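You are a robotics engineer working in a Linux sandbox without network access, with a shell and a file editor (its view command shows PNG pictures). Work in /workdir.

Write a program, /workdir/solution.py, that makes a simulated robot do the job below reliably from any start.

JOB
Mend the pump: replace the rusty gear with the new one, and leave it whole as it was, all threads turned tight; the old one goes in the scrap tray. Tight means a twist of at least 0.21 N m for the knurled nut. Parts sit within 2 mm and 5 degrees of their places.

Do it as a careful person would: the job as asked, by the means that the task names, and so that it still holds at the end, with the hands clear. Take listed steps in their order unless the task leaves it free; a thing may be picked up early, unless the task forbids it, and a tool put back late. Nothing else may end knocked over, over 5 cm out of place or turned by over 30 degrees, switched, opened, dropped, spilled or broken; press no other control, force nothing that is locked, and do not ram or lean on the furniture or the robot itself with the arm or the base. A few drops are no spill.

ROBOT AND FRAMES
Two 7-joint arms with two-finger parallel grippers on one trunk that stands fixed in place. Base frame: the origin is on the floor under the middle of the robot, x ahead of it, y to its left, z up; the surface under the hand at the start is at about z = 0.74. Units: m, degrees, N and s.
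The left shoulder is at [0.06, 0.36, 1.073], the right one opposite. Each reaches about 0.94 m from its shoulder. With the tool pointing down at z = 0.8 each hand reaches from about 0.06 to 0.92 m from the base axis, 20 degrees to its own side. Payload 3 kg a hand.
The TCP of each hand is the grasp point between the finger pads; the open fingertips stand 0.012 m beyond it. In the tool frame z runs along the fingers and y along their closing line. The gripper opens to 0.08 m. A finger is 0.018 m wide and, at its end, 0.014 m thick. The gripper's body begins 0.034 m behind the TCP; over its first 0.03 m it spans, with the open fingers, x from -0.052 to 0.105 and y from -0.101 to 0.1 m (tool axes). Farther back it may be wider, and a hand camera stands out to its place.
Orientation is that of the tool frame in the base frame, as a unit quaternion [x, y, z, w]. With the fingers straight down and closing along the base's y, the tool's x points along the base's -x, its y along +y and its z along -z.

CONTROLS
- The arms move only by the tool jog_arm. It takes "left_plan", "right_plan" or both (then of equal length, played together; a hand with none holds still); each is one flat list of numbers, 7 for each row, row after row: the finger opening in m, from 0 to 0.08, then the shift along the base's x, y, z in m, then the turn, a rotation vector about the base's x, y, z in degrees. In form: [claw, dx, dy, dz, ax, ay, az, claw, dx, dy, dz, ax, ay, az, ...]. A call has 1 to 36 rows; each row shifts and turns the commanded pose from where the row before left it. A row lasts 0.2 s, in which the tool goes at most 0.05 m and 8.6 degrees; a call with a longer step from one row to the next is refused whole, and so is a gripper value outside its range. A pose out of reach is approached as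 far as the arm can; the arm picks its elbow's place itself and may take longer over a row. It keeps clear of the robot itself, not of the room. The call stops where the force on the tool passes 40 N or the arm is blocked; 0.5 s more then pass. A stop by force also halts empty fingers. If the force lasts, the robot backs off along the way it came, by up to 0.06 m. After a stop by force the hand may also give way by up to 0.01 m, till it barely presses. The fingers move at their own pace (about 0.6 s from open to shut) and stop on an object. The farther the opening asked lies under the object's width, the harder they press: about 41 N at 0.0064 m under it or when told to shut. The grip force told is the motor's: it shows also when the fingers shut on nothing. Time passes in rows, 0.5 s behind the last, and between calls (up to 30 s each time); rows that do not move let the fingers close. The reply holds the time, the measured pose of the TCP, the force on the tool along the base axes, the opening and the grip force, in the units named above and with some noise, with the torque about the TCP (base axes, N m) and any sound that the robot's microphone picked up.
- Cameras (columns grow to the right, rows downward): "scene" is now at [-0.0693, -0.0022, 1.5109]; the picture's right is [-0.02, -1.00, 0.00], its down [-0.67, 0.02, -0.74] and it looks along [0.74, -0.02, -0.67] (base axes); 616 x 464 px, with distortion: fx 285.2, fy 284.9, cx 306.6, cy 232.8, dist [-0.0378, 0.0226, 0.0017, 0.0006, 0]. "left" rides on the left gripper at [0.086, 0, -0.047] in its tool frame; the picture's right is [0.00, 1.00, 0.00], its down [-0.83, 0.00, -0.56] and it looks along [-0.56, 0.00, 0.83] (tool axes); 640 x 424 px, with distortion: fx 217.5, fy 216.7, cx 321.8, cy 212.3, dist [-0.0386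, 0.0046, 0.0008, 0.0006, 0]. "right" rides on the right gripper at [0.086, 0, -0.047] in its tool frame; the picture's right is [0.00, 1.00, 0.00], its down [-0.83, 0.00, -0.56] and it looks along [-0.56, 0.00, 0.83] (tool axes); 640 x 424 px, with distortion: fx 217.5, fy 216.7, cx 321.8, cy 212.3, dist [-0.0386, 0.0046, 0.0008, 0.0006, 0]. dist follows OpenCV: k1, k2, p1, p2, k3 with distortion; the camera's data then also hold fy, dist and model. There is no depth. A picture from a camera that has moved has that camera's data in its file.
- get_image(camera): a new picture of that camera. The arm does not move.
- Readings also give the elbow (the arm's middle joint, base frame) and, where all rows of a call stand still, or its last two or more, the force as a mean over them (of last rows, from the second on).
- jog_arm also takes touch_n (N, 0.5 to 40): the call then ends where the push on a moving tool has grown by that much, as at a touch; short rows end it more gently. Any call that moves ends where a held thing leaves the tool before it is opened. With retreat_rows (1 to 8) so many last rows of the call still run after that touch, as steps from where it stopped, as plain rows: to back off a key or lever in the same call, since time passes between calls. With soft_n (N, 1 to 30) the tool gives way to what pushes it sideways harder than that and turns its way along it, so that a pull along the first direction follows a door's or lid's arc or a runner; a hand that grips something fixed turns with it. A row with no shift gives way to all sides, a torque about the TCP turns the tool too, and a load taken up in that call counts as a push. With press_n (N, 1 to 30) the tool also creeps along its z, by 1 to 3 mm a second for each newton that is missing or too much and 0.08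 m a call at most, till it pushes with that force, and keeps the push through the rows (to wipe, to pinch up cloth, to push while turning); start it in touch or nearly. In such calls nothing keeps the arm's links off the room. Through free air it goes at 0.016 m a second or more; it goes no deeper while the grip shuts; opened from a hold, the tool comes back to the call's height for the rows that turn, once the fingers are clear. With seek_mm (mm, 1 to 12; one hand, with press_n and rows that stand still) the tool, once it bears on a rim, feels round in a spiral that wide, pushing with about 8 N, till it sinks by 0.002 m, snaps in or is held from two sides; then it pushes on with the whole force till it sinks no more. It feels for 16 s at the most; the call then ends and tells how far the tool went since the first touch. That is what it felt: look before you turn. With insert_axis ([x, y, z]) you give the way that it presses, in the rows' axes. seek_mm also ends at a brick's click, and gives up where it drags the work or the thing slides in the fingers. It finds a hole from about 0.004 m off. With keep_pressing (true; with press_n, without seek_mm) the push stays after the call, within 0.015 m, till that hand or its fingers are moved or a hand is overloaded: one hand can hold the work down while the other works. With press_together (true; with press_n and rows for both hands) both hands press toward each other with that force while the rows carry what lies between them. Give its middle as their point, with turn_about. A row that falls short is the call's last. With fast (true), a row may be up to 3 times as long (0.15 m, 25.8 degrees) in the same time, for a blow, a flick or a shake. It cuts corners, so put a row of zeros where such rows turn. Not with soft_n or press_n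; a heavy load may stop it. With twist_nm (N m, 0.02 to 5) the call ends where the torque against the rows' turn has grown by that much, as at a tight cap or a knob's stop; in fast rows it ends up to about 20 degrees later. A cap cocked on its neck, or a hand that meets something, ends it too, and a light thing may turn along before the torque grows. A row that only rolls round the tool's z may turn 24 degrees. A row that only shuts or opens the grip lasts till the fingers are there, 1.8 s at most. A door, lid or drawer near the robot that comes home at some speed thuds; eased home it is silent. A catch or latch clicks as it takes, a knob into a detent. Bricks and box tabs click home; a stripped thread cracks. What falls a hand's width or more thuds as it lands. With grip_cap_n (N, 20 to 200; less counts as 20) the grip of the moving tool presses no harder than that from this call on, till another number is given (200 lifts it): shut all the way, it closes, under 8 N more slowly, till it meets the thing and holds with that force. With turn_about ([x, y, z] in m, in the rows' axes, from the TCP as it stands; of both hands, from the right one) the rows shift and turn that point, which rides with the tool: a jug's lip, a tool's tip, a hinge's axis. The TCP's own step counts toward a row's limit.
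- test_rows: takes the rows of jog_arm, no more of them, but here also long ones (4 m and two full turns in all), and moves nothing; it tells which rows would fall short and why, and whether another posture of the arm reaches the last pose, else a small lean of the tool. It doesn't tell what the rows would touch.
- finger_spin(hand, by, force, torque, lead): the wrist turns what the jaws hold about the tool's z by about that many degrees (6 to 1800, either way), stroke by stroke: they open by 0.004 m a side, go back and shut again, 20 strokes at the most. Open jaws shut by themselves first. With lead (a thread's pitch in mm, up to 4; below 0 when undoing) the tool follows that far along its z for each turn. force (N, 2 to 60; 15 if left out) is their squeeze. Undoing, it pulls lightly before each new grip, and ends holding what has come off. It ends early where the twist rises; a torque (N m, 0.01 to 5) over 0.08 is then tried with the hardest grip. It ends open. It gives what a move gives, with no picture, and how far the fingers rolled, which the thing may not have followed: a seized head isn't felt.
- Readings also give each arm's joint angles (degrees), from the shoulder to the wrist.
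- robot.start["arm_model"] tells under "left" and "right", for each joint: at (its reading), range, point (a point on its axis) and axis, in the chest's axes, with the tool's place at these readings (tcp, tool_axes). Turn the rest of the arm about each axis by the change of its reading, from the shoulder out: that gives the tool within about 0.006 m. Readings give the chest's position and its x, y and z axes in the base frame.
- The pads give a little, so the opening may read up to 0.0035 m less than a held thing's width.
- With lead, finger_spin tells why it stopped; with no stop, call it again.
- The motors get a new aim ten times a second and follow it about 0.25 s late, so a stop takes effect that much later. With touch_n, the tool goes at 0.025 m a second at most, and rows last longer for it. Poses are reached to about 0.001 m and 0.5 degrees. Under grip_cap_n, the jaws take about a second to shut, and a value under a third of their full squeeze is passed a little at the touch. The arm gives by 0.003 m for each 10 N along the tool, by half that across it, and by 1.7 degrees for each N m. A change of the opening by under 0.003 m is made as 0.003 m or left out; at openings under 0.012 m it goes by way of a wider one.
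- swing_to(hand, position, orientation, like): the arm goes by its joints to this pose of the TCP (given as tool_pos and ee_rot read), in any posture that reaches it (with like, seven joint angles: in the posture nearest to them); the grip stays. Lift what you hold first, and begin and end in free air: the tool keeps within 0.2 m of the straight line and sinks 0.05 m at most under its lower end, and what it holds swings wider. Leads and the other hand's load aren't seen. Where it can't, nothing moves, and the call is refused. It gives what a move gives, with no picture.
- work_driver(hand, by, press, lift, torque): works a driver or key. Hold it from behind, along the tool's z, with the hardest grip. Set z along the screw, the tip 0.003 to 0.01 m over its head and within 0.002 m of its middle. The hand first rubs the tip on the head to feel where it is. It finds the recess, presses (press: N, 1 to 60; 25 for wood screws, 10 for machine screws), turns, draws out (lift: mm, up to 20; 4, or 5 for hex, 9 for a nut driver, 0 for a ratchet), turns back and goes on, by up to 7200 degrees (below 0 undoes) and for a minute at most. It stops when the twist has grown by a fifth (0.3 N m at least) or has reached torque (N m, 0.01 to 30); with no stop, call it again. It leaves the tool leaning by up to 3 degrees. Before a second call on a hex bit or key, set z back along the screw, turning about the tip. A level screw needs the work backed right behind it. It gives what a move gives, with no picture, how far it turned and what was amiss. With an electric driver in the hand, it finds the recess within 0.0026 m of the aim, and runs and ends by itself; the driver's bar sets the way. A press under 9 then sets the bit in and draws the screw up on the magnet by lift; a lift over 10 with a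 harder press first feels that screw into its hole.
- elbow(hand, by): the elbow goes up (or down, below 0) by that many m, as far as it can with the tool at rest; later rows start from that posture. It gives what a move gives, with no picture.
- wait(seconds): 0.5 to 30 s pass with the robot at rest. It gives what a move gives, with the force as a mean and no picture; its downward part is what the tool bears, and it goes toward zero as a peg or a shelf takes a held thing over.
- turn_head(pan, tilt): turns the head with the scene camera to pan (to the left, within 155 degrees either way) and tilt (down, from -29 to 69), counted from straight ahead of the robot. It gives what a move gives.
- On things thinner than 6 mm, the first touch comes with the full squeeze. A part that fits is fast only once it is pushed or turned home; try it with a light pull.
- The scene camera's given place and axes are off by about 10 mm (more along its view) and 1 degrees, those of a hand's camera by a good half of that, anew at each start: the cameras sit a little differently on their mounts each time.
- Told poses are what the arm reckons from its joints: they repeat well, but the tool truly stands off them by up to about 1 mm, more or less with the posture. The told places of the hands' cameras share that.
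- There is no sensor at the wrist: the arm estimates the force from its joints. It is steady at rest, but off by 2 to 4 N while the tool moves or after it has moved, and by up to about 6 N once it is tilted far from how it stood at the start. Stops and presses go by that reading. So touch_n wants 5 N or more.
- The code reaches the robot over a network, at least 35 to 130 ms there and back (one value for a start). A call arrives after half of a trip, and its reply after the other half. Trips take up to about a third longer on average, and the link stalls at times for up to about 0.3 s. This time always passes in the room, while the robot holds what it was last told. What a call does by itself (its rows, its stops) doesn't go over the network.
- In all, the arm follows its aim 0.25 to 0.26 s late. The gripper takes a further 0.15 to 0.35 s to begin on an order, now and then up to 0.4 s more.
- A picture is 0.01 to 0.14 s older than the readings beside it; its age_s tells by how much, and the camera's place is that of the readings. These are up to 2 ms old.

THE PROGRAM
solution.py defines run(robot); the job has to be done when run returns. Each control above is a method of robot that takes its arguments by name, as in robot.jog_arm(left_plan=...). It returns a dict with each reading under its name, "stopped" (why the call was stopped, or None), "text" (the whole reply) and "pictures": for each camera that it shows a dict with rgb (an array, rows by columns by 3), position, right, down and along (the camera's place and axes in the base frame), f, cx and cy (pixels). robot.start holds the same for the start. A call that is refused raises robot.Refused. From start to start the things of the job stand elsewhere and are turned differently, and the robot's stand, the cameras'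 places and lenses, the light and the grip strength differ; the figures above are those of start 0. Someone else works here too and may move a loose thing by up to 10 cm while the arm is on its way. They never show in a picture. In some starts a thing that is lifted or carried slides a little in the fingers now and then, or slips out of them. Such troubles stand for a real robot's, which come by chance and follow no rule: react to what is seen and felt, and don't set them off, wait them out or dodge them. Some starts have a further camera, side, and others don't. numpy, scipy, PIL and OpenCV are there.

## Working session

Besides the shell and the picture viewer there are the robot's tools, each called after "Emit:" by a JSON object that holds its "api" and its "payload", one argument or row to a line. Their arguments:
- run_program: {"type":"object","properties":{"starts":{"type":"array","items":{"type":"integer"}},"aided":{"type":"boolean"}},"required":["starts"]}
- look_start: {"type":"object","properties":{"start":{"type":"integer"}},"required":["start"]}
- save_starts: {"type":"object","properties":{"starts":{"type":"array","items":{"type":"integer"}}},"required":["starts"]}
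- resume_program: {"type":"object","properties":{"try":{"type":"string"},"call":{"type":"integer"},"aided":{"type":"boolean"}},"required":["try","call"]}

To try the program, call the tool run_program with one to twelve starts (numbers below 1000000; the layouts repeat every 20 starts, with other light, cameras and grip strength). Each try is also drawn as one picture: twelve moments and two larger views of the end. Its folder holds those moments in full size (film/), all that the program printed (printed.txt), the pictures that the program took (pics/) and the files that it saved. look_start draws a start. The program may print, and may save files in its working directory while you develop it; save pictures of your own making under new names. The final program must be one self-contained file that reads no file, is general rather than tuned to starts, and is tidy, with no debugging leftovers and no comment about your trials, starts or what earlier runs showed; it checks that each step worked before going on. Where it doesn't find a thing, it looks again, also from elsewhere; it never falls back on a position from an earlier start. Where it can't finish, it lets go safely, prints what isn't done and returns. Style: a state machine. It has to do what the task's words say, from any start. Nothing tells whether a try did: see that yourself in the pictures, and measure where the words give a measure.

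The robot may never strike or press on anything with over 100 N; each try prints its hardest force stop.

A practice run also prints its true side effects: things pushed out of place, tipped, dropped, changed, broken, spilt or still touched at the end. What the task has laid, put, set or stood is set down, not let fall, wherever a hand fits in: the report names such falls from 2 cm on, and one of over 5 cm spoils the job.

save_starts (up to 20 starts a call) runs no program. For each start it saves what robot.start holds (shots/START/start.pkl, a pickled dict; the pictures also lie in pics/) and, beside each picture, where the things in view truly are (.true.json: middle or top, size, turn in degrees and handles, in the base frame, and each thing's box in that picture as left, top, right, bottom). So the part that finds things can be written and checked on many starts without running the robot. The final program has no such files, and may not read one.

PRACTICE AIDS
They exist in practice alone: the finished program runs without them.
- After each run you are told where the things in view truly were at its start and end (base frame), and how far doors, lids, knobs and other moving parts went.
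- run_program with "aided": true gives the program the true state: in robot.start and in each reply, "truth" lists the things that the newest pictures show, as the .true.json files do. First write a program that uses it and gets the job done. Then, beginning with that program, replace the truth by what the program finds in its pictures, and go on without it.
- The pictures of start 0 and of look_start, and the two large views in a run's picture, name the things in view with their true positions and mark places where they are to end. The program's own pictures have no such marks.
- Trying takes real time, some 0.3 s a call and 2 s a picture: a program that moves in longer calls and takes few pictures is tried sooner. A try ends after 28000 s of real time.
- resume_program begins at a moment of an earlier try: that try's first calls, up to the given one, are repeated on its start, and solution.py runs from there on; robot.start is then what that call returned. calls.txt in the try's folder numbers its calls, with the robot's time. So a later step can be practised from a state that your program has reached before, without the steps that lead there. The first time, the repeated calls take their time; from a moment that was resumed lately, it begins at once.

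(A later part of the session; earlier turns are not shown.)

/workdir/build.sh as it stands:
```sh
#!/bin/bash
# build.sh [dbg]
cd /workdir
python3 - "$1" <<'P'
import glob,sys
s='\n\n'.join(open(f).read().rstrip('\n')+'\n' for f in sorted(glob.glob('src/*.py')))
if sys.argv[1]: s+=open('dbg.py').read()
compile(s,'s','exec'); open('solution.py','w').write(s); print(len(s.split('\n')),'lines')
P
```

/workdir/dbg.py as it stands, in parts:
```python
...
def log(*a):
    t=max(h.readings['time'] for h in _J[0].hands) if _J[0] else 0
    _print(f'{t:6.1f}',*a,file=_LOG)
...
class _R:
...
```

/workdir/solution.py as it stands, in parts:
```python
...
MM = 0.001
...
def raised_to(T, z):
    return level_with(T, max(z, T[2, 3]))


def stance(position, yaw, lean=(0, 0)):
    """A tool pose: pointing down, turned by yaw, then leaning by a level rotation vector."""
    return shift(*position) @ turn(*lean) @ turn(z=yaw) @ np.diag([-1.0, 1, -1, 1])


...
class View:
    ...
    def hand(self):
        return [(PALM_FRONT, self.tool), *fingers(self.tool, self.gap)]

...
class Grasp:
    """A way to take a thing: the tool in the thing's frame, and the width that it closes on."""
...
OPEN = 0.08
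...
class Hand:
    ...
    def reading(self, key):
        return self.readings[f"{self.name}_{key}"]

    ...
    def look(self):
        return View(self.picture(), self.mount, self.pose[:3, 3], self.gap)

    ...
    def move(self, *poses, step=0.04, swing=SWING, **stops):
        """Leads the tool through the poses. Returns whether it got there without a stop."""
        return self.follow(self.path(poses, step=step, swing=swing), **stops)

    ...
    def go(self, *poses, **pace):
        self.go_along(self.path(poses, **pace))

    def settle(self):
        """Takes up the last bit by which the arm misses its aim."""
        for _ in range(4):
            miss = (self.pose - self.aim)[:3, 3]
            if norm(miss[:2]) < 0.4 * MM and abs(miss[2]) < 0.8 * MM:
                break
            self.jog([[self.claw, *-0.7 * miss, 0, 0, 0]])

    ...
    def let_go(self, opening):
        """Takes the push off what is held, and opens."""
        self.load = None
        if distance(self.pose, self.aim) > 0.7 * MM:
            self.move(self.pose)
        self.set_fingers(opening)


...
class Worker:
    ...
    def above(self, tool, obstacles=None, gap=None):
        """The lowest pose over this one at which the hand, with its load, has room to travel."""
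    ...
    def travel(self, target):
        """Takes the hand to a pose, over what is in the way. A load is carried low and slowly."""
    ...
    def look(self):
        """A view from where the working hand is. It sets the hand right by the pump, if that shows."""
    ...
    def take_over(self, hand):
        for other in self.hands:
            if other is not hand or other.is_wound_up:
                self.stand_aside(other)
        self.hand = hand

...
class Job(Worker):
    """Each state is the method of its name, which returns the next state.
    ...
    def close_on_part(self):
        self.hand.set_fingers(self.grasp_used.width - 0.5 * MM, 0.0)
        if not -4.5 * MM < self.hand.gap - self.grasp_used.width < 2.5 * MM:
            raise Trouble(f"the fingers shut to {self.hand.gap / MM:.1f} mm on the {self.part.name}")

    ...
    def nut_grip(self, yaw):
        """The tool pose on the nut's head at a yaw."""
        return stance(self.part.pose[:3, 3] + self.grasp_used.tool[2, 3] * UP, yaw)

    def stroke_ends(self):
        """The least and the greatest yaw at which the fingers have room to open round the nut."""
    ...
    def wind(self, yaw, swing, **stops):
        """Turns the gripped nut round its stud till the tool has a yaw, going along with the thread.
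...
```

Emit:
{"api": "run_program", "payload": {
  "starts": [200,201,202,203,204,205,206,207,208,209],
  "aided": false
}}

```text
start 200: the program ran to its end; ended at 1469 s after 622 calls; force stops 0; side effects: none; picture: runs/036_start200/film.png
truly, at the start (base frame, m): drive gear middle [0.73, 0.019, 0.798], turned -90.0 degrees; new gear middle [0.75, -0.345, 0.767], turned -123.0 degrees; wear plate middle [0.73, 0.0, 0.798], turned -90.0 degrees; pump cover middle [0.73, 0.0, 0.813], turned -90.0 degrees; knurled nut middle [0.73, 0.058, 0.832], turned -90.0 degrees; knurled nut middle [0.73, -0.058, 0.832], turned -90.0 degrees; scrap top [0.78, 0.3, 0.744], turned -90.0 degrees; gear block middle [0.79, -0.24, 0.752], turned -90.0 degrees; scrap tray middle [0.78, 0.3, 0.755], turned -90.0 degrees
truly, at the end (base frame, m): drive gear middle [0.73, 0.019, 0.799], turned -92.0 degrees; new gear middle [0.73, -0.019, 0.787], turned 50.0 degrees; wear plate middle [0.73, 0.0, 0.798], turned -90.0 degrees; pump cover middle [0.73, 0.0, 0.813], turned -90.0 degrees; knurled nut middle [0.73, 0.058, 0.832], turned -37.0 degrees; knurled nut middle [0.73, -0.058, 0.832], turned 67.0 degrees; rusty gear middle [0.783, 0.298, 0.771], turned -105.0 degrees; scrap top [0.78, 0.3, 0.744], turned -90.0 degrees
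The right hand takes the shaft-side nut to the table.
The right hand takes the far nut to the table.
The right hand takes the cover to the table.
The right hand takes the wear plate to the table.
The left hand takes the rusty gear to the tray.
The right hand takes the new gear to the table.
The right hand takes the new gear to the table.
The right hand takes the new gear to its seat.
The right hand takes the wear plate to its seat.
The right hand takes the cover to its seat.
The right hand takes the far nut to its seat.
The right hand takes the shaft-side nut to its seat.
Done: the new gear is in, the pump is whole and tight, the rusty gear is in the tray.

start 201: the program ran to its end; ended at 1435 s after 644 calls; force stops 0; side effects: none; picture: runs/036_start201/film.png
truly, at the start (base frame, m): drive gear middle [0.63, -0.081, 0.798], turned -90.0 degrees; new gear middle [0.666, -0.258, 0.762], turned 86.0 degrees; wear plate middle [0.63, -0.1, 0.798], turned -90.0 degrees; pump cover middle [0.63, -0.1, 0.813], turned -90.0 degrees; knurled nut middle [0.63, -0.042, 0.832], turned -90.0 degrees; knurled nut middle [0.63, -0.158, 0.832], turned -90.0 degrees; scrap top [0.68, 0.2, 0.744], turned -90.0 degrees; scrap tray middle [0.68, 0.2, 0.755], turned -90.0 degrees; gear block middle [0.739, -0.279, 0.752], turned -98.0 degrees
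truly, at the end (base frame, m): drive gear middle [0.63, -0.081, 0.799], turned -93.0 degrees; new gear middle [0.63, -0.119, 0.787], turned 107.0 degrees; wear plate middle [0.63, -0.1, 0.798], turned -90.0 degrees; pump cover middle [0.63, -0.1, 0.813], turned -90.0 degrees; knurled nut middle [0.63, -0.042, 0.832], turned 172.0 degrees; knurled nut middle [0.63, -0.158, 0.832], turned 61.0 degrees; rusty gear middle [0.681, 0.172, 0.771], turned 74.0 degrees; scrap top [0.68, 0.2, 0.744], turned -90.0 degrees
The right hand takes the shaft-side nut to the table.
The right hand takes the far nut to the table.
The right hand takes the cover to the table.
The right hand takes the wear plate to the table.
The right hand takes the rusty gear to the tray.
The right hand takes the new gear to the table.
The right hand takes the new gear to the table.
The right hand takes the new gear to its seat.
The right hand takes the wear plate to its seat.
The right hand takes the cover to its seat.
The right hand takes the far nut to its seat.
The right hand takes the shaft-side nut to its seat.
Done: the new gear is in, the pump is whole and tight, the rusty gear is in the tray.

start 202: the program ran to its end; ended at 1551 s after 662 calls; force stops 0; side effects: none; picture: runs/036_start202/film.png
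truly, at the start (base frame, m): drive gear middle [0.63, -0.081, 0.798], turned -90.0 degrees; new gear middle [0.57, -0.302, 0.767], turned 82.0 degrees; wear plate middle [0.63, -0.1, 0.798], turned -90.0 degrees; pump cover middle [0.63, -0.1, 0.813], turned -90.0 degrees; knurled nut middle [0.63, -0.042, 0.832], turned -90.0 degrees; knurled nut middle [0.63, -0.158, 0.832], turned -90.0 degrees; scrap top [0.68, 0.2, 0.744], turned -90.0 degrees; gear block middle [0.69, -0.34, 0.752], turned -90.0 degrees; scrap tray middle [0.68, 0.2, 0.755], turned -90.0 degrees; gear pump leaflet middle [0.914, -0.156, 0.873], turned -102.0 degrees
truly, at the end (base frame, m): drive gear middle [0.63, -0.081, 0.799], turned -89.0 degrees; new gear middle [0.63, -0.119, 0.786], turned 47.0 degrees; wear plate middle [0.63, -0.1, 0.798], turned -90.0 degrees; pump cover middle [0.63, -0.1, 0.813], turned -90.0 degrees; knurled nut middle [0.63, -0.042, 0.832], turned 121.0 degrees; knurled nut middle [0.63, -0.158, 0.832], turned 160.0 degrees; rusty gear middle [0.683, 0.171, 0.771], turned 74.0 degrees; scrap top [0.68, 0.2, 0.744], turned -90.0 degrees
The right hand takes the shaft-side nut to the table.
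The right hand takes the far nut to the table.
The right hand takes the cover to the table.
The right hand takes the wear plate to the table.
The right hand takes the rusty gear to the tray.
The right hand takes the new gear to its seat.
The right hand takes the wear plate to its seat.
The right hand takes the cover to its seat.
The right hand takes the far nut to its seat.
The far nut is no longer where it was.
The right hand takes the far nut to the table.
The right hand takes the far nut to the table.
The right hand takes the far nut to its seat.
The right hand takes the shaft-side nut to its seat.
Done: the new gear is in, the pump is whole and tight, the rusty gear is in the tray.

start 203: the program ran to its end; ended at 1256 s after 557 calls; force stops 0; side effects: none; picture: runs/036_start203/film.png
truly, at the start (base frame, m): drive gear middle [0.63, -0.081, 0.798], turned -90.0 degrees; new gear middle [0.58, -0.298, 0.767], turned -177.0 degrees; wear plate middle [0.63, -0.1, 0.798], turned -90.0 degrees; pump cover middle [0.63, -0.1, 0.813], turned -90.0 degrees; knurled nut middle [0.63, -0.042, 0.832], turned -90.0 degrees; knurled nut middle [0.63, -0.158, 0.832], turned -90.0 degrees; scrap top [0.68, 0.2, 0.744], turned -90.0 degrees; gear block middle [0.69, -0.34, 0.752], turned -90.0 degrees; scrap tray middle [0.68, 0.2, 0.755], turned -90.0 degrees
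truly, at the end (base frame, m): drive gear middle [0.63, -0.081, 0.799], turned -91.0 degrees; new gear middle [0.63, -0.12, 0.787], turned 160.0 degrees; wear plate middle [0.63, -0.1, 0.798], turned -90.0 degrees; pump cover middle [0.63, -0.1, 0.813], turned -90.0 degrees; knurled nut middle [0.63, -0.042, 0.832], turned -2.0 degrees; knurled nut middle [0.63, -0.158, 0.832], turned 110.0 degrees; rusty gear middle [0.681, 0.172, 0.771], turned -16.0 degrees; scrap top [0.68, 0.2, 0.744], turned -90.0 degrees
The right hand takes the shaft-side nut to the table.
The right hand takes the far nut to the table.
The right hand takes the cover to the table.
The right hand takes the wear plate to the table.
The right hand takes the rusty gear to the tray.
The right hand takes the new gear to its seat.
The right hand takes the wear plate to its seat.
The right hand takes the cover to its seat.
The right hand takes the far nut to its seat.
Trouble in CARRY: the right hand stopped in row 20 (right hand): the held thing left the tool; the commanded pose is now the measured one
The right hand takes the far nut to its seat.
The right hand takes the shaft-side nut to its seat.
Done: the new gear is in, the pump is whole and tight, the rusty gear is in the tray.

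start 204: the program ran to its end; ended at 1324 s after 586 calls; force stops 0; side effects: none; picture: runs/036_start204/film.png
truly, at the start (base frame, m): drive gear middle [0.68, -0.131, 0.798], turned -90.0 degrees; new gear middle [0.688, -0.491, 0.767], turned 124.0 degrees; wear plate middle [0.68, -0.15, 0.798], turned -90.0 degrees; pump cover middle [0.68, -0.15, 0.813], turned -90.0 degrees; knurled nut middle [0.68, -0.092, 0.832], turned -90.0 degrees; knurled nut middle [0.68, -0.208, 0.832], turned -90.0 degrees; scrap top [0.73, 0.15, 0.744], turned -90.0 degrees; scrap tray middle [0.73, 0.15, 0.755], turned -90.0 degrees; gear block middle [0.74, -0.39, 0.752], turned -90.0 degrees
truly, at the end (base frame, m): drive gear middle [0.68, -0.131, 0.799], turned -89.0 degrees; new gear middle [0.68, -0.169, 0.787], turned 131.0 degrees; wear plate middle [0.68, -0.15, 0.798], turned -90.0 degrees; pump cover middle [0.68, -0.15, 0.813], turned -90.0 degrees; knurled nut middle [0.68, -0.092, 0.832], turned -99.0 degrees; knurled nut middle [0.68, -0.208, 0.832], turned -108.0 degrees; rusty gear middle [0.71, 0.117, 0.771], turned 133.0 degrees; scrap top [0.73, 0.15, 0.744], turned -90.0 degrees
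The right hand takes the shaft-side nut to the table.
The right hand takes the far nut to the table.
The right hand takes the cover to the table.
The right hand takes the wear plate to the table.
The right hand takes the rusty gear to the tray.
The right hand takes the new gear to its seat.
The right hand takes the wear plate to its seat.
The right hand takes the cover to its seat.
The right hand takes the far nut to its seat.
The right hand takes the shaft-side nut to its seat.
Done: the new gear is in, the pump is whole and tight, the rusty gear is in the tray.

start 205: the program ran to its end; ended at 1321 s after 593 calls; force stops 0; side effects: none; picture: runs/036_start205/film.png
truly, at the start (base frame, m): drive gear middle [0.63, -0.081, 0.798], turned -90.0 degrees; new gear middle [0.608, -0.31, 0.767], turned -154.0 degrees; wear plate middle [0.63, -0.1, 0.798], turned -90.0 degrees; pump cover middle [0.63, -0.1, 0.813], turned -90.0 degrees; knurled nut middle [0.63, -0.042, 0.832], turned -90.0 degrees; knurled nut middle [0.63, -0.158, 0.832], turned -90.0 degrees; scrap top [0.68, 0.2, 0.744], turned -90.0 degrees; scrap tray middle [0.68, 0.2, 0.755], turned -90.0 degrees; gear block middle [0.69, -0.34, 0.752], turned -90.0 degrees
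truly, at the end (base frame, m): drive gear middle [0.63, -0.081, 0.799], turned -91.0 degrees; new gear middle [0.63, -0.119, 0.787], turned -173.0 degrees; wear plate middle [0.63, -0.1, 0.798], turned -90.0 degrees; pump cover middle [0.63, -0.1, 0.813], turned -90.0 degrees; knurled nut middle [0.63, -0.042, 0.832], turned 129.0 degrees; knurled nut middle [0.63, -0.158, 0.832], turned -163.0 degrees; rusty gear middle [0.679, 0.174, 0.771], turned 165.0 degrees; scrap top [0.68, 0.2, 0.744], turned -90.0 degrees
The right hand takes the shaft-side nut to the table.
The right hand takes the far nut to the table.
The right hand takes the cover to the table.
The right hand takes the wear plate to the table.
The right hand takes the rusty gear to the tray.
The right hand takes the new gear to its seat.
The right hand takes the wear plate to its seat.
The right hand takes the cover to its seat.
The right hand takes the far nut to its seat.
The right hand takes the shaft-side nut to its seat.
Done: the new gear is in, the pump is whole and tight, the rusty gear is in the tray.

start 206: the program ran to its end; ended at 1476 s after 641 calls; force stops 0; side effects: none; picture: runs/036_start206/film.png
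truly, at the start (base frame, m): drive gear middle [0.73, -0.081, 0.798], turned -90.0 degrees; new gear middle [0.627, -0.111, 0.767], turned 17.0 degrees; wear plate middle [0.73, -0.1, 0.798], turned -90.0 degrees; pump cover middle [0.73, -0.1, 0.813], turned -90.0 degrees; knurled nut middle [0.73, -0.042, 0.832], turned -90.0 degrees; knurled nut middle [0.73, -0.158, 0.832], turned -90.0 degrees; scrap top [0.78, 0.2, 0.744], turned -90.0 degrees; scrap tray middle [0.78, 0.2, 0.755], turned -90.0 degrees; gear block middle [0.79, -0.34, 0.752], turned -90.0 degrees
truly, at the end (base frame, m): drive gear middle [0.73, -0.081, 0.799], turned -84.0 degrees; new gear middle [0.73, -0.119, 0.787], turned 44.0 degrees; wear plate middle [0.73, -0.1, 0.798], turned -90.0 degrees; pump cover middle [0.73, -0.1, 0.813], turned -90.0 degrees; knurled nut middle [0.73, -0.042, 0.832], turned 59.0 degrees; knurled nut middle [0.73, -0.158, 0.832], turned 135.0 degrees; rusty gear middle [0.763, 0.171, 0.771], turned -136.0 degrees; scrap top [0.78, 0.2, 0.744], turned -90.0 degrees
The right hand takes the shaft-side nut to the table.
The right hand takes the far nut to the table.
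The right hand takes the cover to the table.
Trouble in CARRY: the right hand stopped in row 20 (right hand): the held thing left the tool; the commanded pose is now the measured one
The right hand takes the wear plate to the table.
The right hand takes the rusty gear to the tray.
The right hand takes the new gear to its seat.
The right hand takes the wear plate to its seat.
The right hand takes the cover to its seat.
The right hand takes the far nut to its seat.
The far nut is no longer where it was.
The right hand takes the far nut to the table.
The right hand takes the far nut to the table.
The right hand takes the far nut to its seat.
The right hand takes the shaft-side nut to its seat.
Trouble in LIFT: the right hand stopped in row 6 (right hand): the held thing left the tool; the commanded pose is now the measured one
The right hand takes the shaft-side nut to its seat.
Done: the new gear is in, the pump is whole and tight, the rusty gear is in the tray.

start 207: the program ran to its end; ended at 1424 s after 636 calls; force stops 0; side effects: none; picture: runs/036_start207/film.png
truly, at the start (base frame, m): drive gear middle [0.73, -0.081, 0.798], turned -90.0 degrees; new gear middle [0.839, -0.21, 0.767], turned -94.0 degrees; wear plate middle [0.73, -0.1, 0.798], turned -90.0 degrees; pump cover middle [0.73, -0.1, 0.813], turned -90.0 degrees; knurled nut middle [0.73, -0.042, 0.832], turned -90.0 degrees; knurled nut middle [0.73, -0.158, 0.832], turned -90.0 degrees; scrap top [0.78, 0.2, 0.744], turned -90.0 degrees; gear block middle [0.79, -0.34, 0.752], turned -90.0 degrees; scrap tray middle [0.78, 0.2, 0.755], turned -90.0 degrees
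truly, at the end (base frame, m): drive gear middle [0.73, -0.081, 0.799], turned -92.0 degrees; new gear middle [0.73, -0.12, 0.787], turned 21.0 degrees; wear plate middle [0.73, -0.1, 0.798], turned -90.0 degrees; pump cover middle [0.73, -0.1, 0.813], turned -90.0 degrees; knurled nut middle [0.73, -0.042, 0.832], turned 117.0 degrees; knurled nut middle [0.73, -0.158, 0.832], turned 44.0 degrees; rusty gear middle [0.762, 0.169, 0.771], turned -134.0 degrees; scrap top [0.78, 0.2, 0.744], turned -90.0 degrees
The right hand takes the shaft-side nut to the table.
The right hand takes the far nut to the table.
The right hand takes the cover to the table.
The right hand takes the wear plate to the table.
The right hand takes the rusty gear to the tray.
The right hand takes the new gear to its seat.
The right hand takes the wear plate to its seat.
The right hand takes the cover to its seat.
The right hand takes the far nut to its seat.
The right hand takes the shaft-side nut to its seat.
Done: the new gear is in, the pump is whole and tight, the rusty gear is in the tray.

start 208: the program ran to its end; ended at 1407 s after 603 calls; force stops 0; side effects: none; picture: runs/036_start208/film.png
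truly, at the start (base frame, m): drive gear middle [0.63, -0.181, 0.798], turned -90.0 degrees; new gear middle [0.76, -0.24, 0.767], turned 31.0 degrees; wear plate middle [0.63, -0.2, 0.798], turned -90.0 degrees; pump cover middle [0.63, -0.2, 0.813], turned -90.0 degrees; knurled nut middle [0.63, -0.142, 0.832], turned -90.0 degrees; knurled nut middle [0.63, -0.258, 0.832], turned -90.0 degrees; scrap top [0.68, 0.1, 0.744], turned -90.0 degrees; gear block middle [0.69, -0.44, 0.752], turned -90.0 degrees; scrap tray middle [0.68, 0.1, 0.755], turned -90.0 degrees
truly, at the end (base frame, m): drive gear middle [0.63, -0.181, 0.799], turned -91.0 degrees; new gear middle [0.63, -0.22, 0.787], turned -7.0 degrees; wear plate middle [0.63, -0.2, 0.798], turned -90.0 degrees; pump cover middle [0.63, -0.2, 0.813], turned -90.0 degrees; knurled nut middle [0.63, -0.142, 0.832], turned 80.0 degrees; knurled nut middle [0.63, -0.258, 0.832], turned 75.0 degrees; rusty gear middle [0.681, 0.103, 0.768], turned -110.0 degrees; scrap top [0.68, 0.1, 0.744], turned -90.0 degrees; gear block middle [0.69, -0.44, 0.752], turned -90.0 degrees
The right hand takes the shaft-side nut to the table.
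The right hand takes the far nut to the table.
The right hand takes the cover to the table.
The right hand takes the wear plate to the table.
Trouble in LOWER: the wear plate slipped out of the fingers
The right hand takes the rusty gear to the tray.
Trouble in CARRY: the right hand stopped in row 15 (right hand): the held thing left the tool; the commanded pose is now the measured one
The right hand takes the rusty gear to the tray.
The right hand takes the new gear to its seat.
The right hand takes the wear plate to its seat.
Trouble in CARRY: the right hand stopped in row 7 (right hand): the held thing left the tool; the commanded pose is now the measured one
The right hand takes the wear plate to its seat.
The right hand takes the cover to its seat.
The right hand takes the far nut to its seat.
The right hand takes the shaft-side nut to its seat.
Done: the new gear is in, the pump is whole and tight, the rusty gear is in the tray.

start 209: the program ran to its end; ended at 1248 s after 575 calls; force stops 0; side effects: none; picture: runs/036_start209/film.png
truly, at the start (base frame, m): drive gear middle [0.63, -0.181, 0.798], turned -90.0 degrees; new gear middle [0.74, -0.299, 0.767], turned -57.0 degrees; wear plate middle [0.63, -0.2, 0.798], turned -90.0 degrees; pump cover middle [0.63, -0.2, 0.813], turned -90.0 degrees; knurled nut middle [0.63, -0.142, 0.832], turned -90.0 degrees; knurled nut middle [0.63, -0.258, 0.832], turned -90.0 degrees; scrap top [0.68, 0.1, 0.744], turned -90.0 degrees; gear block middle [0.69, -0.44, 0.752], turned -90.0 degrees
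truly, at the end (base frame, m): drive gear middle [0.63, -0.181, 0.799], turned -89.0 degrees; new gear middle [0.63, -0.22, 0.787], turned -90.0 degrees; wear plate middle [0.63, -0.2, 0.798], turned -90.0 degrees; pump cover middle [0.63, -0.2, 0.813], turned -90.0 degrees; knurled nut middle [0.63, -0.142, 0.832], turned 80.0 degrees; knurled nut middle [0.63, -0.258, 0.832], turned 84.0 degrees; rusty gear middle [0.681, 0.099, 0.771], turned -105.0 degrees; scrap top [0.68, 0.1, 0.744], turned -90.0 degrees; gear block middle [0.69, -0.44, 0.752], turned -90.0 degrees
The right hand takes the shaft-side nut to the table.
The right hand takes the far nut to the table.
The right hand takes the cover to the table.
The right hand takes the wear plate to the table.
The right hand takes the rusty gear to the tray.
The right hand takes the new gear to its seat.
The right hand takes the wear plate to its seat.
The right hand takes the cover to its seat.
The right hand takes the far nut to its seat.
The right hand takes the shaft-side nut to its seat.
Done: the new gear is in, the pump is whole and tight, the rusty gear is in the tray.
```

```bash
cd /workdir && cat t_tight.py; ls runs/036_start208; tail -22 runs/036_start208/calls.txt | cut -c1-260
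```

```text
import re,glob,sys
for f in sorted(sum((glob.glob(f'/workdir/runs/{p}*/log.txt') for p in sys.argv[1:]),[])):
    out=[];on=False;prev=0
    for l in open(f):
        if '==' in l:
            if on: out.append('|')
            on='TIGHTEN' in l
        m=re.search(r' jog .*? yaw (-?[\d.]+)',l)
        if m:
            y=float(m.group(1))
            if on and 'twist_nm' in l:
                out.append(('F' if '0.5}' in l else 'S')+(f'{prev-y:.1f}' if 'STOP' in l else '-'))
            prev=y
    print(f.split('/')[-2][:3]+'_'+f.split('/')[-2][9:],*out)
calls.txt
film
film.png
pics
printed.txt
solution.py
582 1351.5 s jog_arm
583 1357.7 s jog_arm
584 1365.0 s jog_arm
585 1366.2 s jog_arm
586 1369.6 s jog_arm
587 1371.0 s jog_arm
588 1372.5 s jog_arm
589 1373.8 s jog_arm
590 1376.4 s jog_arm
591 1377.7 s jog_arm
592 1382.1 s jog_arm
593 1383.1 s jog_arm
594 1386.1 s jog_arm
595 1387.8 s jog_arm
596 1388.9 s jog_arm
597 1390.1 s jog_arm
598 1391.7 s jog_arm
599 1394.2 s jog_arm
600 1394.3 s get_image
601 1398.5 s jog_arm
602 1398.6 s get_image
603 1406.7 s jog_arm
```

View /workdir/runs/036_start208/film.png

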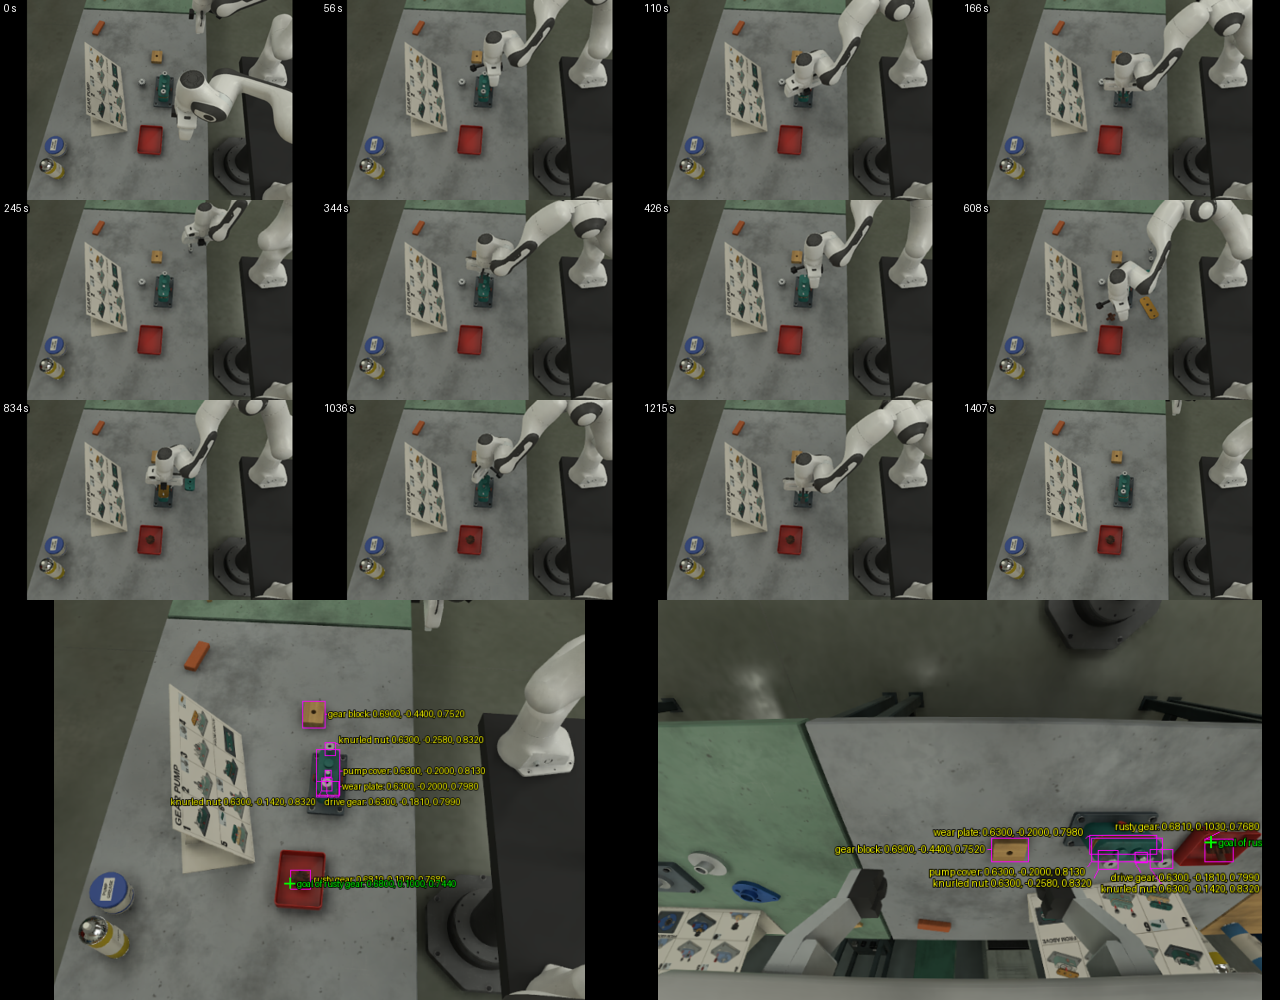

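```bash
cd /workdir && cp dbg.py dbg_plain.py && cat >> dbg.py <<'P'
def _measure(job):
    job.take_over(job.hands[0]); h=job.hand
    def tq():
        h.readings=job.hand.robot.wait(seconds=0.6); return h.reading('wrist_torque')[2]
    for nut in job.bench.nuts:
        job.part=nut; job.grasp_used=Grasp(stance((0,0,23.5*MM),0),28,11,0); nut.pose=nut.seat
        least,greatest=job.stroke_ends(); y0=greatest-70
        h.claw=job.grasp_used.opening; job.travel(job.above(job.nut_grip(y0))); job.look()
        h.go(raised_to(job.nut_grip(y0),h.aim[2,3])); h.move(job.nut_grip(y0),step=0.004,touch_n=8); h.go(job.nut_grip(y0)); h.settle(); job.close_on_part()
        t0=tq(); ts=[]
        for k in range(1,25):
            job.wind(y0+2*k,swing=2); ts.append(tq())
        free=np.median(ts[-4:]); a=abs(np.array(ts)-free)
        _print('UNDO',nut.name,f'peak {a.max():.2f} at rest before {t0-free:+.2f} curve',*[f'{x:.2f}' for x in a[:18]],file=_LOG)
        h.let_go(job.grasp_used.opening); h.go(job.above(h.aim,gap=OPEN),step=0.015)
    job.take_over(None)
def run(robot):
    try: j=Job(_R(robot)); j.run(); _measure(j)
    except Exception: log(_tb.format_exc()); raise
P
./build.sh dbg
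```

```text
2386 lines
```

Emit:
{"api": "run_program", "payload": {
  "starts": [70,72,73,75,77,79],
  "aided": true
}}

```text
start 70: the program ran to its end; ended at 1907 s after 926 calls; force stops 0; side effects: none; picture: runs/037_start70/film.png
truly, at the start (base frame, m): drive gear middle [0.68, -0.181, 0.798], turned -90.0 degrees; new gear middle [0.824, -0.543, 0.767], turned 68.0 degrees; wear plate middle [0.68, -0.2, 0.798], turned -90.0 degrees; pump cover middle [0.68, -0.2, 0.813], turned -90.0 degrees; knurled nut middle [0.68, -0.142, 0.832], turned -90.0 degrees; knurled nut middle [0.68, -0.258, 0.832], turned -90.0 degrees; scrap top [0.73, 0.1, 0.744], turned -90.0 degrees; gear block middle [0.74, -0.44, 0.752], turned -90.0 degrees
truly, at the end (base frame, m): drive gear middle [0.68, -0.181, 0.799], turned -91.0 degrees; wear plate middle [0.68, -0.2, 0.798], turned -90.0 degrees; pump cover middle [0.68, -0.2, 0.813], turned -90.0 degrees; knurled nut middle [0.68, -0.142, 0.833], turned 58.0 degrees; knurled nut middle [0.68, -0.258, 0.832], turned 51.0 degrees; rusty gear middle [0.712, 0.069, 0.771], turned -75.0 degrees; scrap top [0.73, 0.1, 0.744], turned -90.0 degrees
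The right hand takes the shaft-side nut to the table.
The right hand takes the far nut to the table.
The right hand takes the cover to the table.
The right hand takes the wear plate to the table.
The right hand takes the rusty gear to the tray.
The right hand takes the new gear to its seat.
The right hand takes the wear plate to its seat.
The right hand takes the cover to its seat.
The right hand takes the far nut to its seat.
Trouble in CARRY: the right hand stopped in row 17 (right hand): the held thing left the tool; the commanded pose is now the measured one
The right hand takes the far nut to the table.
Trouble in CARRY: the far nut cannot be put in the table as it is held
The right hand takes the far nut to the table.
Trouble in CARRY: the far nut cannot be put in the table as it is held
The right hand takes the far nut to the table.
Trouble in CARRY: the far nut does not show in the fingers
Trouble in CARRY: the far nut cannot be put in the table as it is held
Trouble in PUT_DOWN: the right hand does not get where it is sent
The left hand takes the far nut to the table.
The right hand takes the far nut to the table.
The far nut has not got to the table; trying again.
The right hand takes the far nut to the table.
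The right hand takes the far nut to its seat.
The right hand takes the shaft-side nut to its seat.
Trouble in CARRY: the right hand stopped in row 10 (right hand): the held thing left the tool; the commanded pose is now the measured one
The right hand takes the shaft-side nut to the table.
The right hand takes the shaft-side nut to the table.
The right hand takes the shaft-side nut to its seat.
Done: the new gear is in, the pump is whole and tight, the rusty gear is in the tray.

start 72: the program ran to its end; ended at 1548 s after 731 calls; force stops 0; side effects: none; picture: runs/037_start72/film.png
truly, at the start (base frame, m): drive gear middle [0.63, -0.081, 0.798], turned -90.0 degrees; new gear middle [0.733, -0.112, 0.767], turned -104.0 degrees; wear plate middle [0.63, -0.1, 0.798], turned -90.0 degrees; pump cover middle [0.63, -0.1, 0.813], turned -90.0 degrees; knurled nut middle [0.63, -0.042, 0.832], turned -90.0 degrees; knurled nut middle [0.63, -0.158, 0.832], turned -90.0 degrees; scrap top [0.68, 0.2, 0.744], turned -90.0 degrees; scrap tray middle [0.68, 0.2, 0.755], turned -90.0 degrees; gear block middle [0.69, -0.34, 0.752], turned -90.0 degrees
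truly, at the end (base frame, m): drive gear middle [0.63, -0.081, 0.799], turned -91.0 degrees; new gear middle [0.63, -0.119, 0.787], turned 161.0 degrees; wear plate middle [0.63, -0.1, 0.798], turned -90.0 degrees; pump cover middle [0.63, -0.1, 0.813], turned -90.0 degrees; knurled nut middle [0.63, -0.042, 0.833], turned -178.0 degrees; knurled nut middle [0.63, -0.158, 0.832], turned -119.0 degrees; rusty gear middle [0.681, 0.172, 0.771], turned -15.0 degrees; scrap top [0.68, 0.2, 0.744], turned -90.0 degrees
The right hand takes the shaft-side nut to the table.
The right hand takes the far nut to the table.
The right hand takes the cover to the table.
The right hand takes the wear plate to the table.
The right hand takes the rusty gear to the tray.
The right hand takes the new gear to the table.
The right hand takes the new gear to the table.
The right hand takes the new gear to its seat.
The right hand takes the wear plate to its seat.
The right hand takes the cover to its seat.
The right hand takes the far nut to its seat.
The right hand takes the shaft-side nut to its seat.
Done: the new gear is in, the pump is whole and tight, the rusty gear is in the tray.

start 73: the program crashed; ended at 1566 s after 704 calls; force stops 0; side effects: gp drive is still touched; picture: runs/037_start73/film.png
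truly, at the start (base frame, m): drive gear middle [0.68, 0.019, 0.798], turned -90.0 degrees; new gear middle [0.798, 0.093, 0.767], turned -139.0 degrees; wear plate middle [0.68, 0.0, 0.798], turned -90.0 degrees; pump cover middle [0.68, 0.0, 0.813], turned -90.0 degrees; knurled nut middle [0.68, 0.058, 0.832], turned -90.0 degrees; knurled nut middle [0.68, -0.058, 0.832], turned -90.0 degrees; scrap top [0.73, 0.3, 0.744], turned -90.0 degrees; scrap tray middle [0.73, 0.3, 0.755], turned -90.0 degrees; gear block middle [0.74, -0.24, 0.752], turned -90.0 degrees
truly, at the end (base frame, m): drive gear middle [0.68, 0.019, 0.798], turned -90.0 degrees; new gear middle [0.68, -0.02, 0.787], turned -145.0 degrees; wear plate middle [0.68, 0.0, 0.798], turned -90.0 degrees; pump cover middle [0.68, 0.0, 0.813], turned -90.0 degrees; knurled nut middle [0.68, 0.058, 0.832], turned 140.0 degrees; knurled nut middle [0.68, -0.058, 0.832], turned 151.0 degrees; rusty gear middle [0.731, 0.3, 0.771], turned -76.0 degrees; scrap top [0.73, 0.3, 0.744], turned -90.0 degrees; scrap tray middle [0.73, 0.3, 0.755], turned -90.0 degrees; gear pump leaflet middle [0.988, -0.035, 0.873], turned -82.0 degrees; gear block middle [0.74, -0.24, 0.752], turned -90.0 degrees
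The right hand takes the shaft-side nut to the table.
The right hand takes the far nut to the table.
The right hand takes the cover to the table.
The right hand takes the wear plate to the table.
The left hand takes the rusty gear to the tray.
The left hand takes the new gear to its seat.
The right hand takes the wear plate to its seat.
The right hand takes the cover to its seat.
The right hand takes the far nut to its seat.
The far nut is no longer where it was.
The right hand takes the far nut to the table.
Trouble in CARRY: the right hand stopped in row 20 (right hand): the held thing left the tool; the commanded pose is now the measured one
The right hand takes the far nut to the table.
The right hand takes the far nut to the table.
The right hand takes the far nut to its seat.
The right hand takes the shaft-side nut to its seat.
Done: the new gear is in, the pump is whole and tight, the rusty gear is in the tray.
Traceback (most recent call last):
  File "solution.py", line 2384, in run
    try: j=Job(_R(robot)); j.run(); _measure(j)
                                    ~~~~~~~~^^^
  File "solution.py", line 2375, in _measure
    h.go(raised_to(job.nut_grip(y0),h.aim[2,3])); h.move(job.nut_grip(y0),step=0.004,touch_n=8); h.go(job.nut_grip(y0)); h.settle(); job.close_on_part()
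                                                                                                 ~~~~^^^^^^^^^^^^^^^^^^
  File "solution.py", line 1197, in go
    self.go_along(self.path(poses, **pace))
    ~~~~~~~~~~~~~^^^^^^^^^^^^^^^^^^^^^^^^^^
  File "solution.py", line 2352, in _go_along
    return _ga(h,path)
  File "solution.py", line 1181, in go_along
    raise OutOfReach(f"the {self.name} hand does not get where it is sent")
<run_path>.OutOfReach: the right hand does not get where it is sent

start 75: the program crashed; ended at 1368 s after 630 calls; force stops 0; side effects: gp drive is still touched; picture: runs/037_start75/film.png
truly, at the start (base frame, m): drive gear middle [0.63, -0.031, 0.798], turned -90.0 degrees; new gear middle [0.739, -0.129, 0.767], turned -21.0 degrees; wear plate middle [0.63, -0.05, 0.798], turned -90.0 degrees; pump cover middle [0.63, -0.05, 0.813], turned -90.0 degrees; knurled nut middle [0.63, 0.008, 0.832], turned -90.0 degrees; knurled nut middle [0.63, -0.108, 0.832], turned -90.0 degrees; scrap top [0.68, 0.25, 0.744], turned -90.0 degrees; scrap tray middle [0.68, 0.25, 0.755], turned -90.0 degrees; gear block middle [0.69, -0.29, 0.752], turned -90.0 degrees
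truly, at the end (base frame, m): drive gear middle [0.63, -0.031, 0.798], turned -90.0 degrees; new gear middle [0.63, -0.07, 0.787], turned -90.0 degrees; wear plate middle [0.63, -0.05, 0.798], turned -90.0 degrees; pump cover middle [0.63, -0.05, 0.813], turned -90.0 degrees; knurled nut middle [0.63, 0.008, 0.832], turned 76.0 degrees; knurled nut middle [0.63, -0.108, 0.833], turned 137.0 degrees; rusty gear middle [0.68, 0.219, 0.771], turned 170.0 degrees; scrap top [0.68, 0.25, 0.744], turned -90.0 degrees; scrap tray middle [0.68, 0.25, 0.755], turned -90.0 degrees; gear pump leaflet middle [0.943, -0.014, 0.873], turned -75.0 degrees; gear block middle [0.69, -0.29, 0.752], turned -90.0 degrees
The right hand takes the shaft-side nut to the table.
The right hand takes the far nut to the table.
The right hand takes the cover to the table.
The right hand takes the wear plate to the table.
The right hand takes the rusty gear to the tray.
The right hand takes the new gear to its seat.
The right hand takes the wear plate to its seat.
The right hand takes the cover to its seat.
The right hand takes the far nut to its seat.
The right hand takes the shaft-side nut to its seat.
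Done: the new gear is in, the pump is whole and tight, the rusty gear is in the tray.
Traceback (most recent call last):
  File "solution.py", line 2384, in run
    try: j=Job(_R(robot)); j.run(); _measure(j)
                                    ~~~~~~~~^^^
  File "solution.py", line 2375, in _measure
    h.go(raised_to(job.nut_grip(y0),h.aim[2,3])); h.move(job.nut_grip(y0),step=0.004,touch_n=8); h.go(job.nut_grip(y0)); h.settle(); job.close_on_part()
                                                                                                 ~~~~^^^^^^^^^^^^^^^^^^
  File "solution.py", line 1197, in go
    self.go_along(self.path(poses, **pace))
    ~~~~~~~~~~~~~^^^^^^^^^^^^^^^^^^^^^^^^^^
  File "solution.py", line 2352, in _go_along
    return _ga(h,path)
  File "solution.py", line 1181, in go_along
    raise OutOfReach(f"the {self.name} hand does not get where it is sent")
<run_path>.OutOfReach: the right hand does not get where it is sent

start 77: the program ran to its end; ended at 1445 s after 698 calls; force stops 0; side effects: none; picture: runs/037_start77/film.png
truly, at the start (base frame, m): drive gear middle [0.63, -0.131, 0.798], turned -90.0 degrees; new gear middle [0.845, -0.366, 0.767], turned -55.0 degrees; wear plate middle [0.63, -0.15, 0.798], turned -90.0 degrees; pump cover middle [0.63, -0.15, 0.813], turned -90.0 degrees; knurled nut middle [0.63, -0.092, 0.832], turned -90.0 degrees; knurled nut middle [0.63, -0.208, 0.832], turned -90.0 degrees; scrap top [0.68, 0.15, 0.744], turned -90.0 degrees; scrap tray middle [0.68, 0.15, 0.755], turned -90.0 degrees; gear block middle [0.69, -0.39, 0.752], turned -90.0 degrees
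truly, at the end (base frame, m): drive gear middle [0.63, -0.131, 0.799], turned -90.0 degrees; wear plate middle [0.63, -0.15, 0.798], turned -90.0 degrees; pump cover middle [0.63, -0.15, 0.813], turned -90.0 degrees; knurled nut middle [0.63, -0.092, 0.832], turned -34.0 degrees; knurled nut middle [0.63, -0.208, 0.832], turned 161.0 degrees; rusty gear middle [0.682, 0.118, 0.771], turned -91.0 degrees; scrap top [0.68, 0.15, 0.744], turned -90.0 degrees
The right hand takes the shaft-side nut to the table.
The right hand takes the far nut to the table.
The right hand takes the cover to the table.
The right hand takes the wear plate to the table.
The right hand takes the rusty gear to the tray.
The right hand takes the new gear to its seat.
The right hand takes the wear plate to its seat.
The right hand takes the cover to its seat.
The right hand takes the far nut to its seat.
The right hand takes the shaft-side nut to its seat.
Trouble in CARRY: the right hand stopped in row 10 (right hand): the held thing left the tool; the commanded pose is now the measured one
The right hand takes the shaft-side nut to the table.
The right hand takes the shaft-side nut to its seat.
Done: the new gear is in, the pump is whole and tight, the rusty gear is in the tray.

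start 79: the program ran to its end; ended at 1440 s after 680 calls; force stops 0; side effects: none; picture: runs/037_start79/film.png
truly, at the start (base frame, m): drive gear middle [0.73, -0.131, 0.798], turned -90.0 degrees; new gear middle [0.801, -0.514, 0.767], turned -20.0 degrees; wear plate middle [0.73, -0.15, 0.798], turned -90.0 degrees; pump cover middle [0.73, -0.15, 0.813], turned -90.0 degrees; knurled nut middle [0.73, -0.092, 0.832], turned -90.0 degrees; knurled nut middle [0.73, -0.208, 0.832], turned -90.0 degrees; scrap top [0.78, 0.15, 0.744], turned -90.0 degrees; gear block middle [0.79, -0.39, 0.752], turned -90.0 degrees; scrap tray middle [0.78, 0.15, 0.755], turned -90.0 degrees
truly, at the end (base frame, m): drive gear middle [0.73, -0.131, 0.799], turned -90.0 degrees; new gear middle [0.73, -0.17, 0.787], turned -63.0 degrees; wear plate middle [0.73, -0.15, 0.798], turned -90.0 degrees; pump cover middle [0.73, -0.15, 0.813], turned -90.0 degrees; knurled nut middle [0.73, -0.092, 0.832], turned 111.0 degrees; knurled nut middle [0.73, -0.208, 0.832], turned 111.0 degrees; rusty gear middle [0.78, 0.118, 0.771], turned 180.0 degrees; scrap top [0.78, 0.15, 0.744], turned -90.0 degrees
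The right hand takes the shaft-side nut to the table.
The right hand takes the far nut to the table.
The right hand takes the cover to the table.
The right hand takes the wear plate to the table.
The right hand takes the rusty gear to the tray.
The right hand takes the new gear to its seat.
The right hand takes the wear plate to its seat.
The right hand takes the cover to its seat.
The right hand takes the far nut to its seat.
The right hand takes the shaft-side nut to its seat.
Done: the new gear is in, the pump is whole and tight, the rusty gear is in the tray.
```

```bash
cd /workdir && cp clean_v2.py solution.py; grep -H UNDO runs/037*/log.txt | sed 's/runs.037_start//; s/.log.txt:UNDO//'; python3 t_tight.py 037; for s in 73 75; do echo "-- $s"; grep -v ' pic ' runs/037_start$s/log.txt | grep ' jog ' | tail -4 | sed 's/the force on the tool changed by as much.*/TOUCH/; s/  */ /g' | cut -c1-200; done
```

```text
70 far nut peak 0.33 at rest before -0.03 curve 0.33 0.08 0.02 0.18 0.05 0.32 0.22 0.30 0.03 0.22 0.18 0.14 0.05 0.06 0.01 0.00 0.14 0.02
70 shaft-side nut peak 0.39 at rest before +0.34 curve 0.26 0.02 0.17 0.12 0.18 0.39 0.04 0.30 0.08 0.09 0.09 0.01 0.09 0.10 0.12 0.10 0.14 0.03
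72 far nut peak 0.37 at rest before -0.26 curve 0.21 0.28 0.14 0.36 0.12 0.02 0.37 0.03 0.04 0.22 0.01 0.06 0.19 0.01 0.06 0.06 0.01 0.01
72 shaft-side nut peak 0.29 at rest before +0.15 curve 0.29 0.28 0.04 0.00 0.17 0.28 0.09 0.10 0.03 0.08 0.08 0.12 0.09 0.12 0.00 0.05 0.06 0.02
73 far nut peak 0.34 at rest before -0.21 curve 0.18 0.07 0.29 0.00 0.24 0.27 0.26 0.11 0.30 0.09 0.09 0.28 0.34 0.19 0.24 0.30 0.32 0.14
75 far nut peak 0.17 at rest before +0.14 curve 0.07 0.17 0.06 0.07 0.09 0.06 0.16 0.07 0.03 0.04 0.04 0.03 0.07 0.00 0.03 0.04 0.03 0.04
77 far nut peak 0.27 at rest before -0.09 curve 0.20 0.15 0.27 0.11 0.04 0.07 0.02 0.14 0.11 0.07 0.02 0.09 0.05 0.05 0.04 0.09 0.14 0.05
77 shaft-side nut peak 0.31 at rest before -0.04 curve 0.10 0.26 0.12 0.05 0.31 0.29 0.31 0.02 0.07 0.01 0.12 0.01 0.17 0.01 0.14 0.07 0.12 0.11
79 far nut peak 0.43 at rest before -0.40 curve 0.02 0.24 0.12 0.43 0.15 0.14 0.10 0.05 0.05 0.08 0.09 0.04 0.06 0.14 0.10 0.17 0.12 0.01
79 shaft-side nut peak 0.21 at rest before -0.15 curve 0.05 0.08 0.03 0.21 0.04 0.08 0.21 0.15 0.13 0.13 0.12 0.07 0.10 0.04 0.03 0.09 0.10 0.04
037_70 F13.4 S0.3 F1.3 S0.6 F0.6 S0.3 | F10.1 S4.2 F3.5 S0.7 F1.1 S0.4 |
037_72 F8.4 S0.4 F9.8 S1.0 F0.5 S1.0 | F9.4 S0.4 F1.0 S0.3 F3.5 S2.6 |
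037_73 F3.2 S8.4 F- S0.2 F15.6 S0.3 F0.4 S0.1 | F15.1 S1.7 F- S0.2 F0.4 S0.1 |
037_75 F10.1 S0.9 F0.9 S0.4 F1.2 S0.6 | F9.1 S0.4 F1.0 S0.5 F2.6 S0.6 |
037_77 F4.3 S0.6 F1.6 S0.4 F8.9 S0.5 | F4.9 S0.4 F4.0 S1.6 F11.2 S0.5 |
037_79 F6.3 S- F0.9 S0.8 F0.6 S0.4 F0.5 S0.9 | F15.4 S0.4 F0.7 S0.8 F1.6 S0.5 |
-- 73
1561.3 jog r 2 (680.2,57.4,874.6) yaw 163.2 lean [0.2 0.1] gap 38.9 F [ 1.1 0.9 -1.8] err [ 0.1 -0. -0.3] q 13 54 32 73 -28 61 -116 
1564.0 jog r 13 {'touch_n': 8} (680.1,58.1,849.3) yaw 163.2 lean [ 0.1 -0. ] gap 38.9 F [ 1.3 2.6 -0.4] err [0. 0. 0.] q 13 56 31 73 -29 59 -116 STOP stopped in row 10 (right hand): TOUCH
1565.0 jog r 2 (680.5,58.3,848.9) yaw 162.5 lean [-0.5 -0.2] gap 39.1 F [-2.3 2.4 14.7] err [ 0.4 0.9 10. ] q 14 56 30 72 -30 60 -115 
1566.4 jog r 4 (680.5,58.6,848.6) yaw 162.6 lean [-1.1 -0.2] gap 39.4 F [-5.5 1.5 30.8] err [0.4 1.2 9.7] q 14 56 30 71 -30 60 -115 
-- 75
1363.2 jog r 2 (629.7,7.6,874.2) yaw 162.3 lean [-0.1 -0.1] gap 38.7 F [ 3.7 -0.4 -2.3] err [ 0. -0.2 -0.4] q 17 37 18 97 -15 48 -120 
1365.7 jog r 12 {'touch_n': 8} (630.2,7.9,849.4) yaw 162.3 lean [-0.1 -0.1] gap 38.7 F [ 1.7 -2.1 -0.6] err [0. 0. 0.] q 17 40 18 96 -16 46 -120 STOP stopped in row 10 (right hand): TOUCH
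1366.7 jog r 2 (630.6,8.3,849.0) yaw 161.7 lean [-0.7 -0.1] gap 39.3 F [-1.9 -4. 16.6] err [ 0.9 0.5 10.3] q 18 40 17 96 -16 47 -119 
1368.0 jog r 4 (630.8,8.6,848.8) yaw 161.5 lean [-1. -0.4] gap 39.8 F [-5.6 -5.1 34.5] err [ 1.1 0.8 10.1] q 18 40 17 96 -17 47 -118 
```

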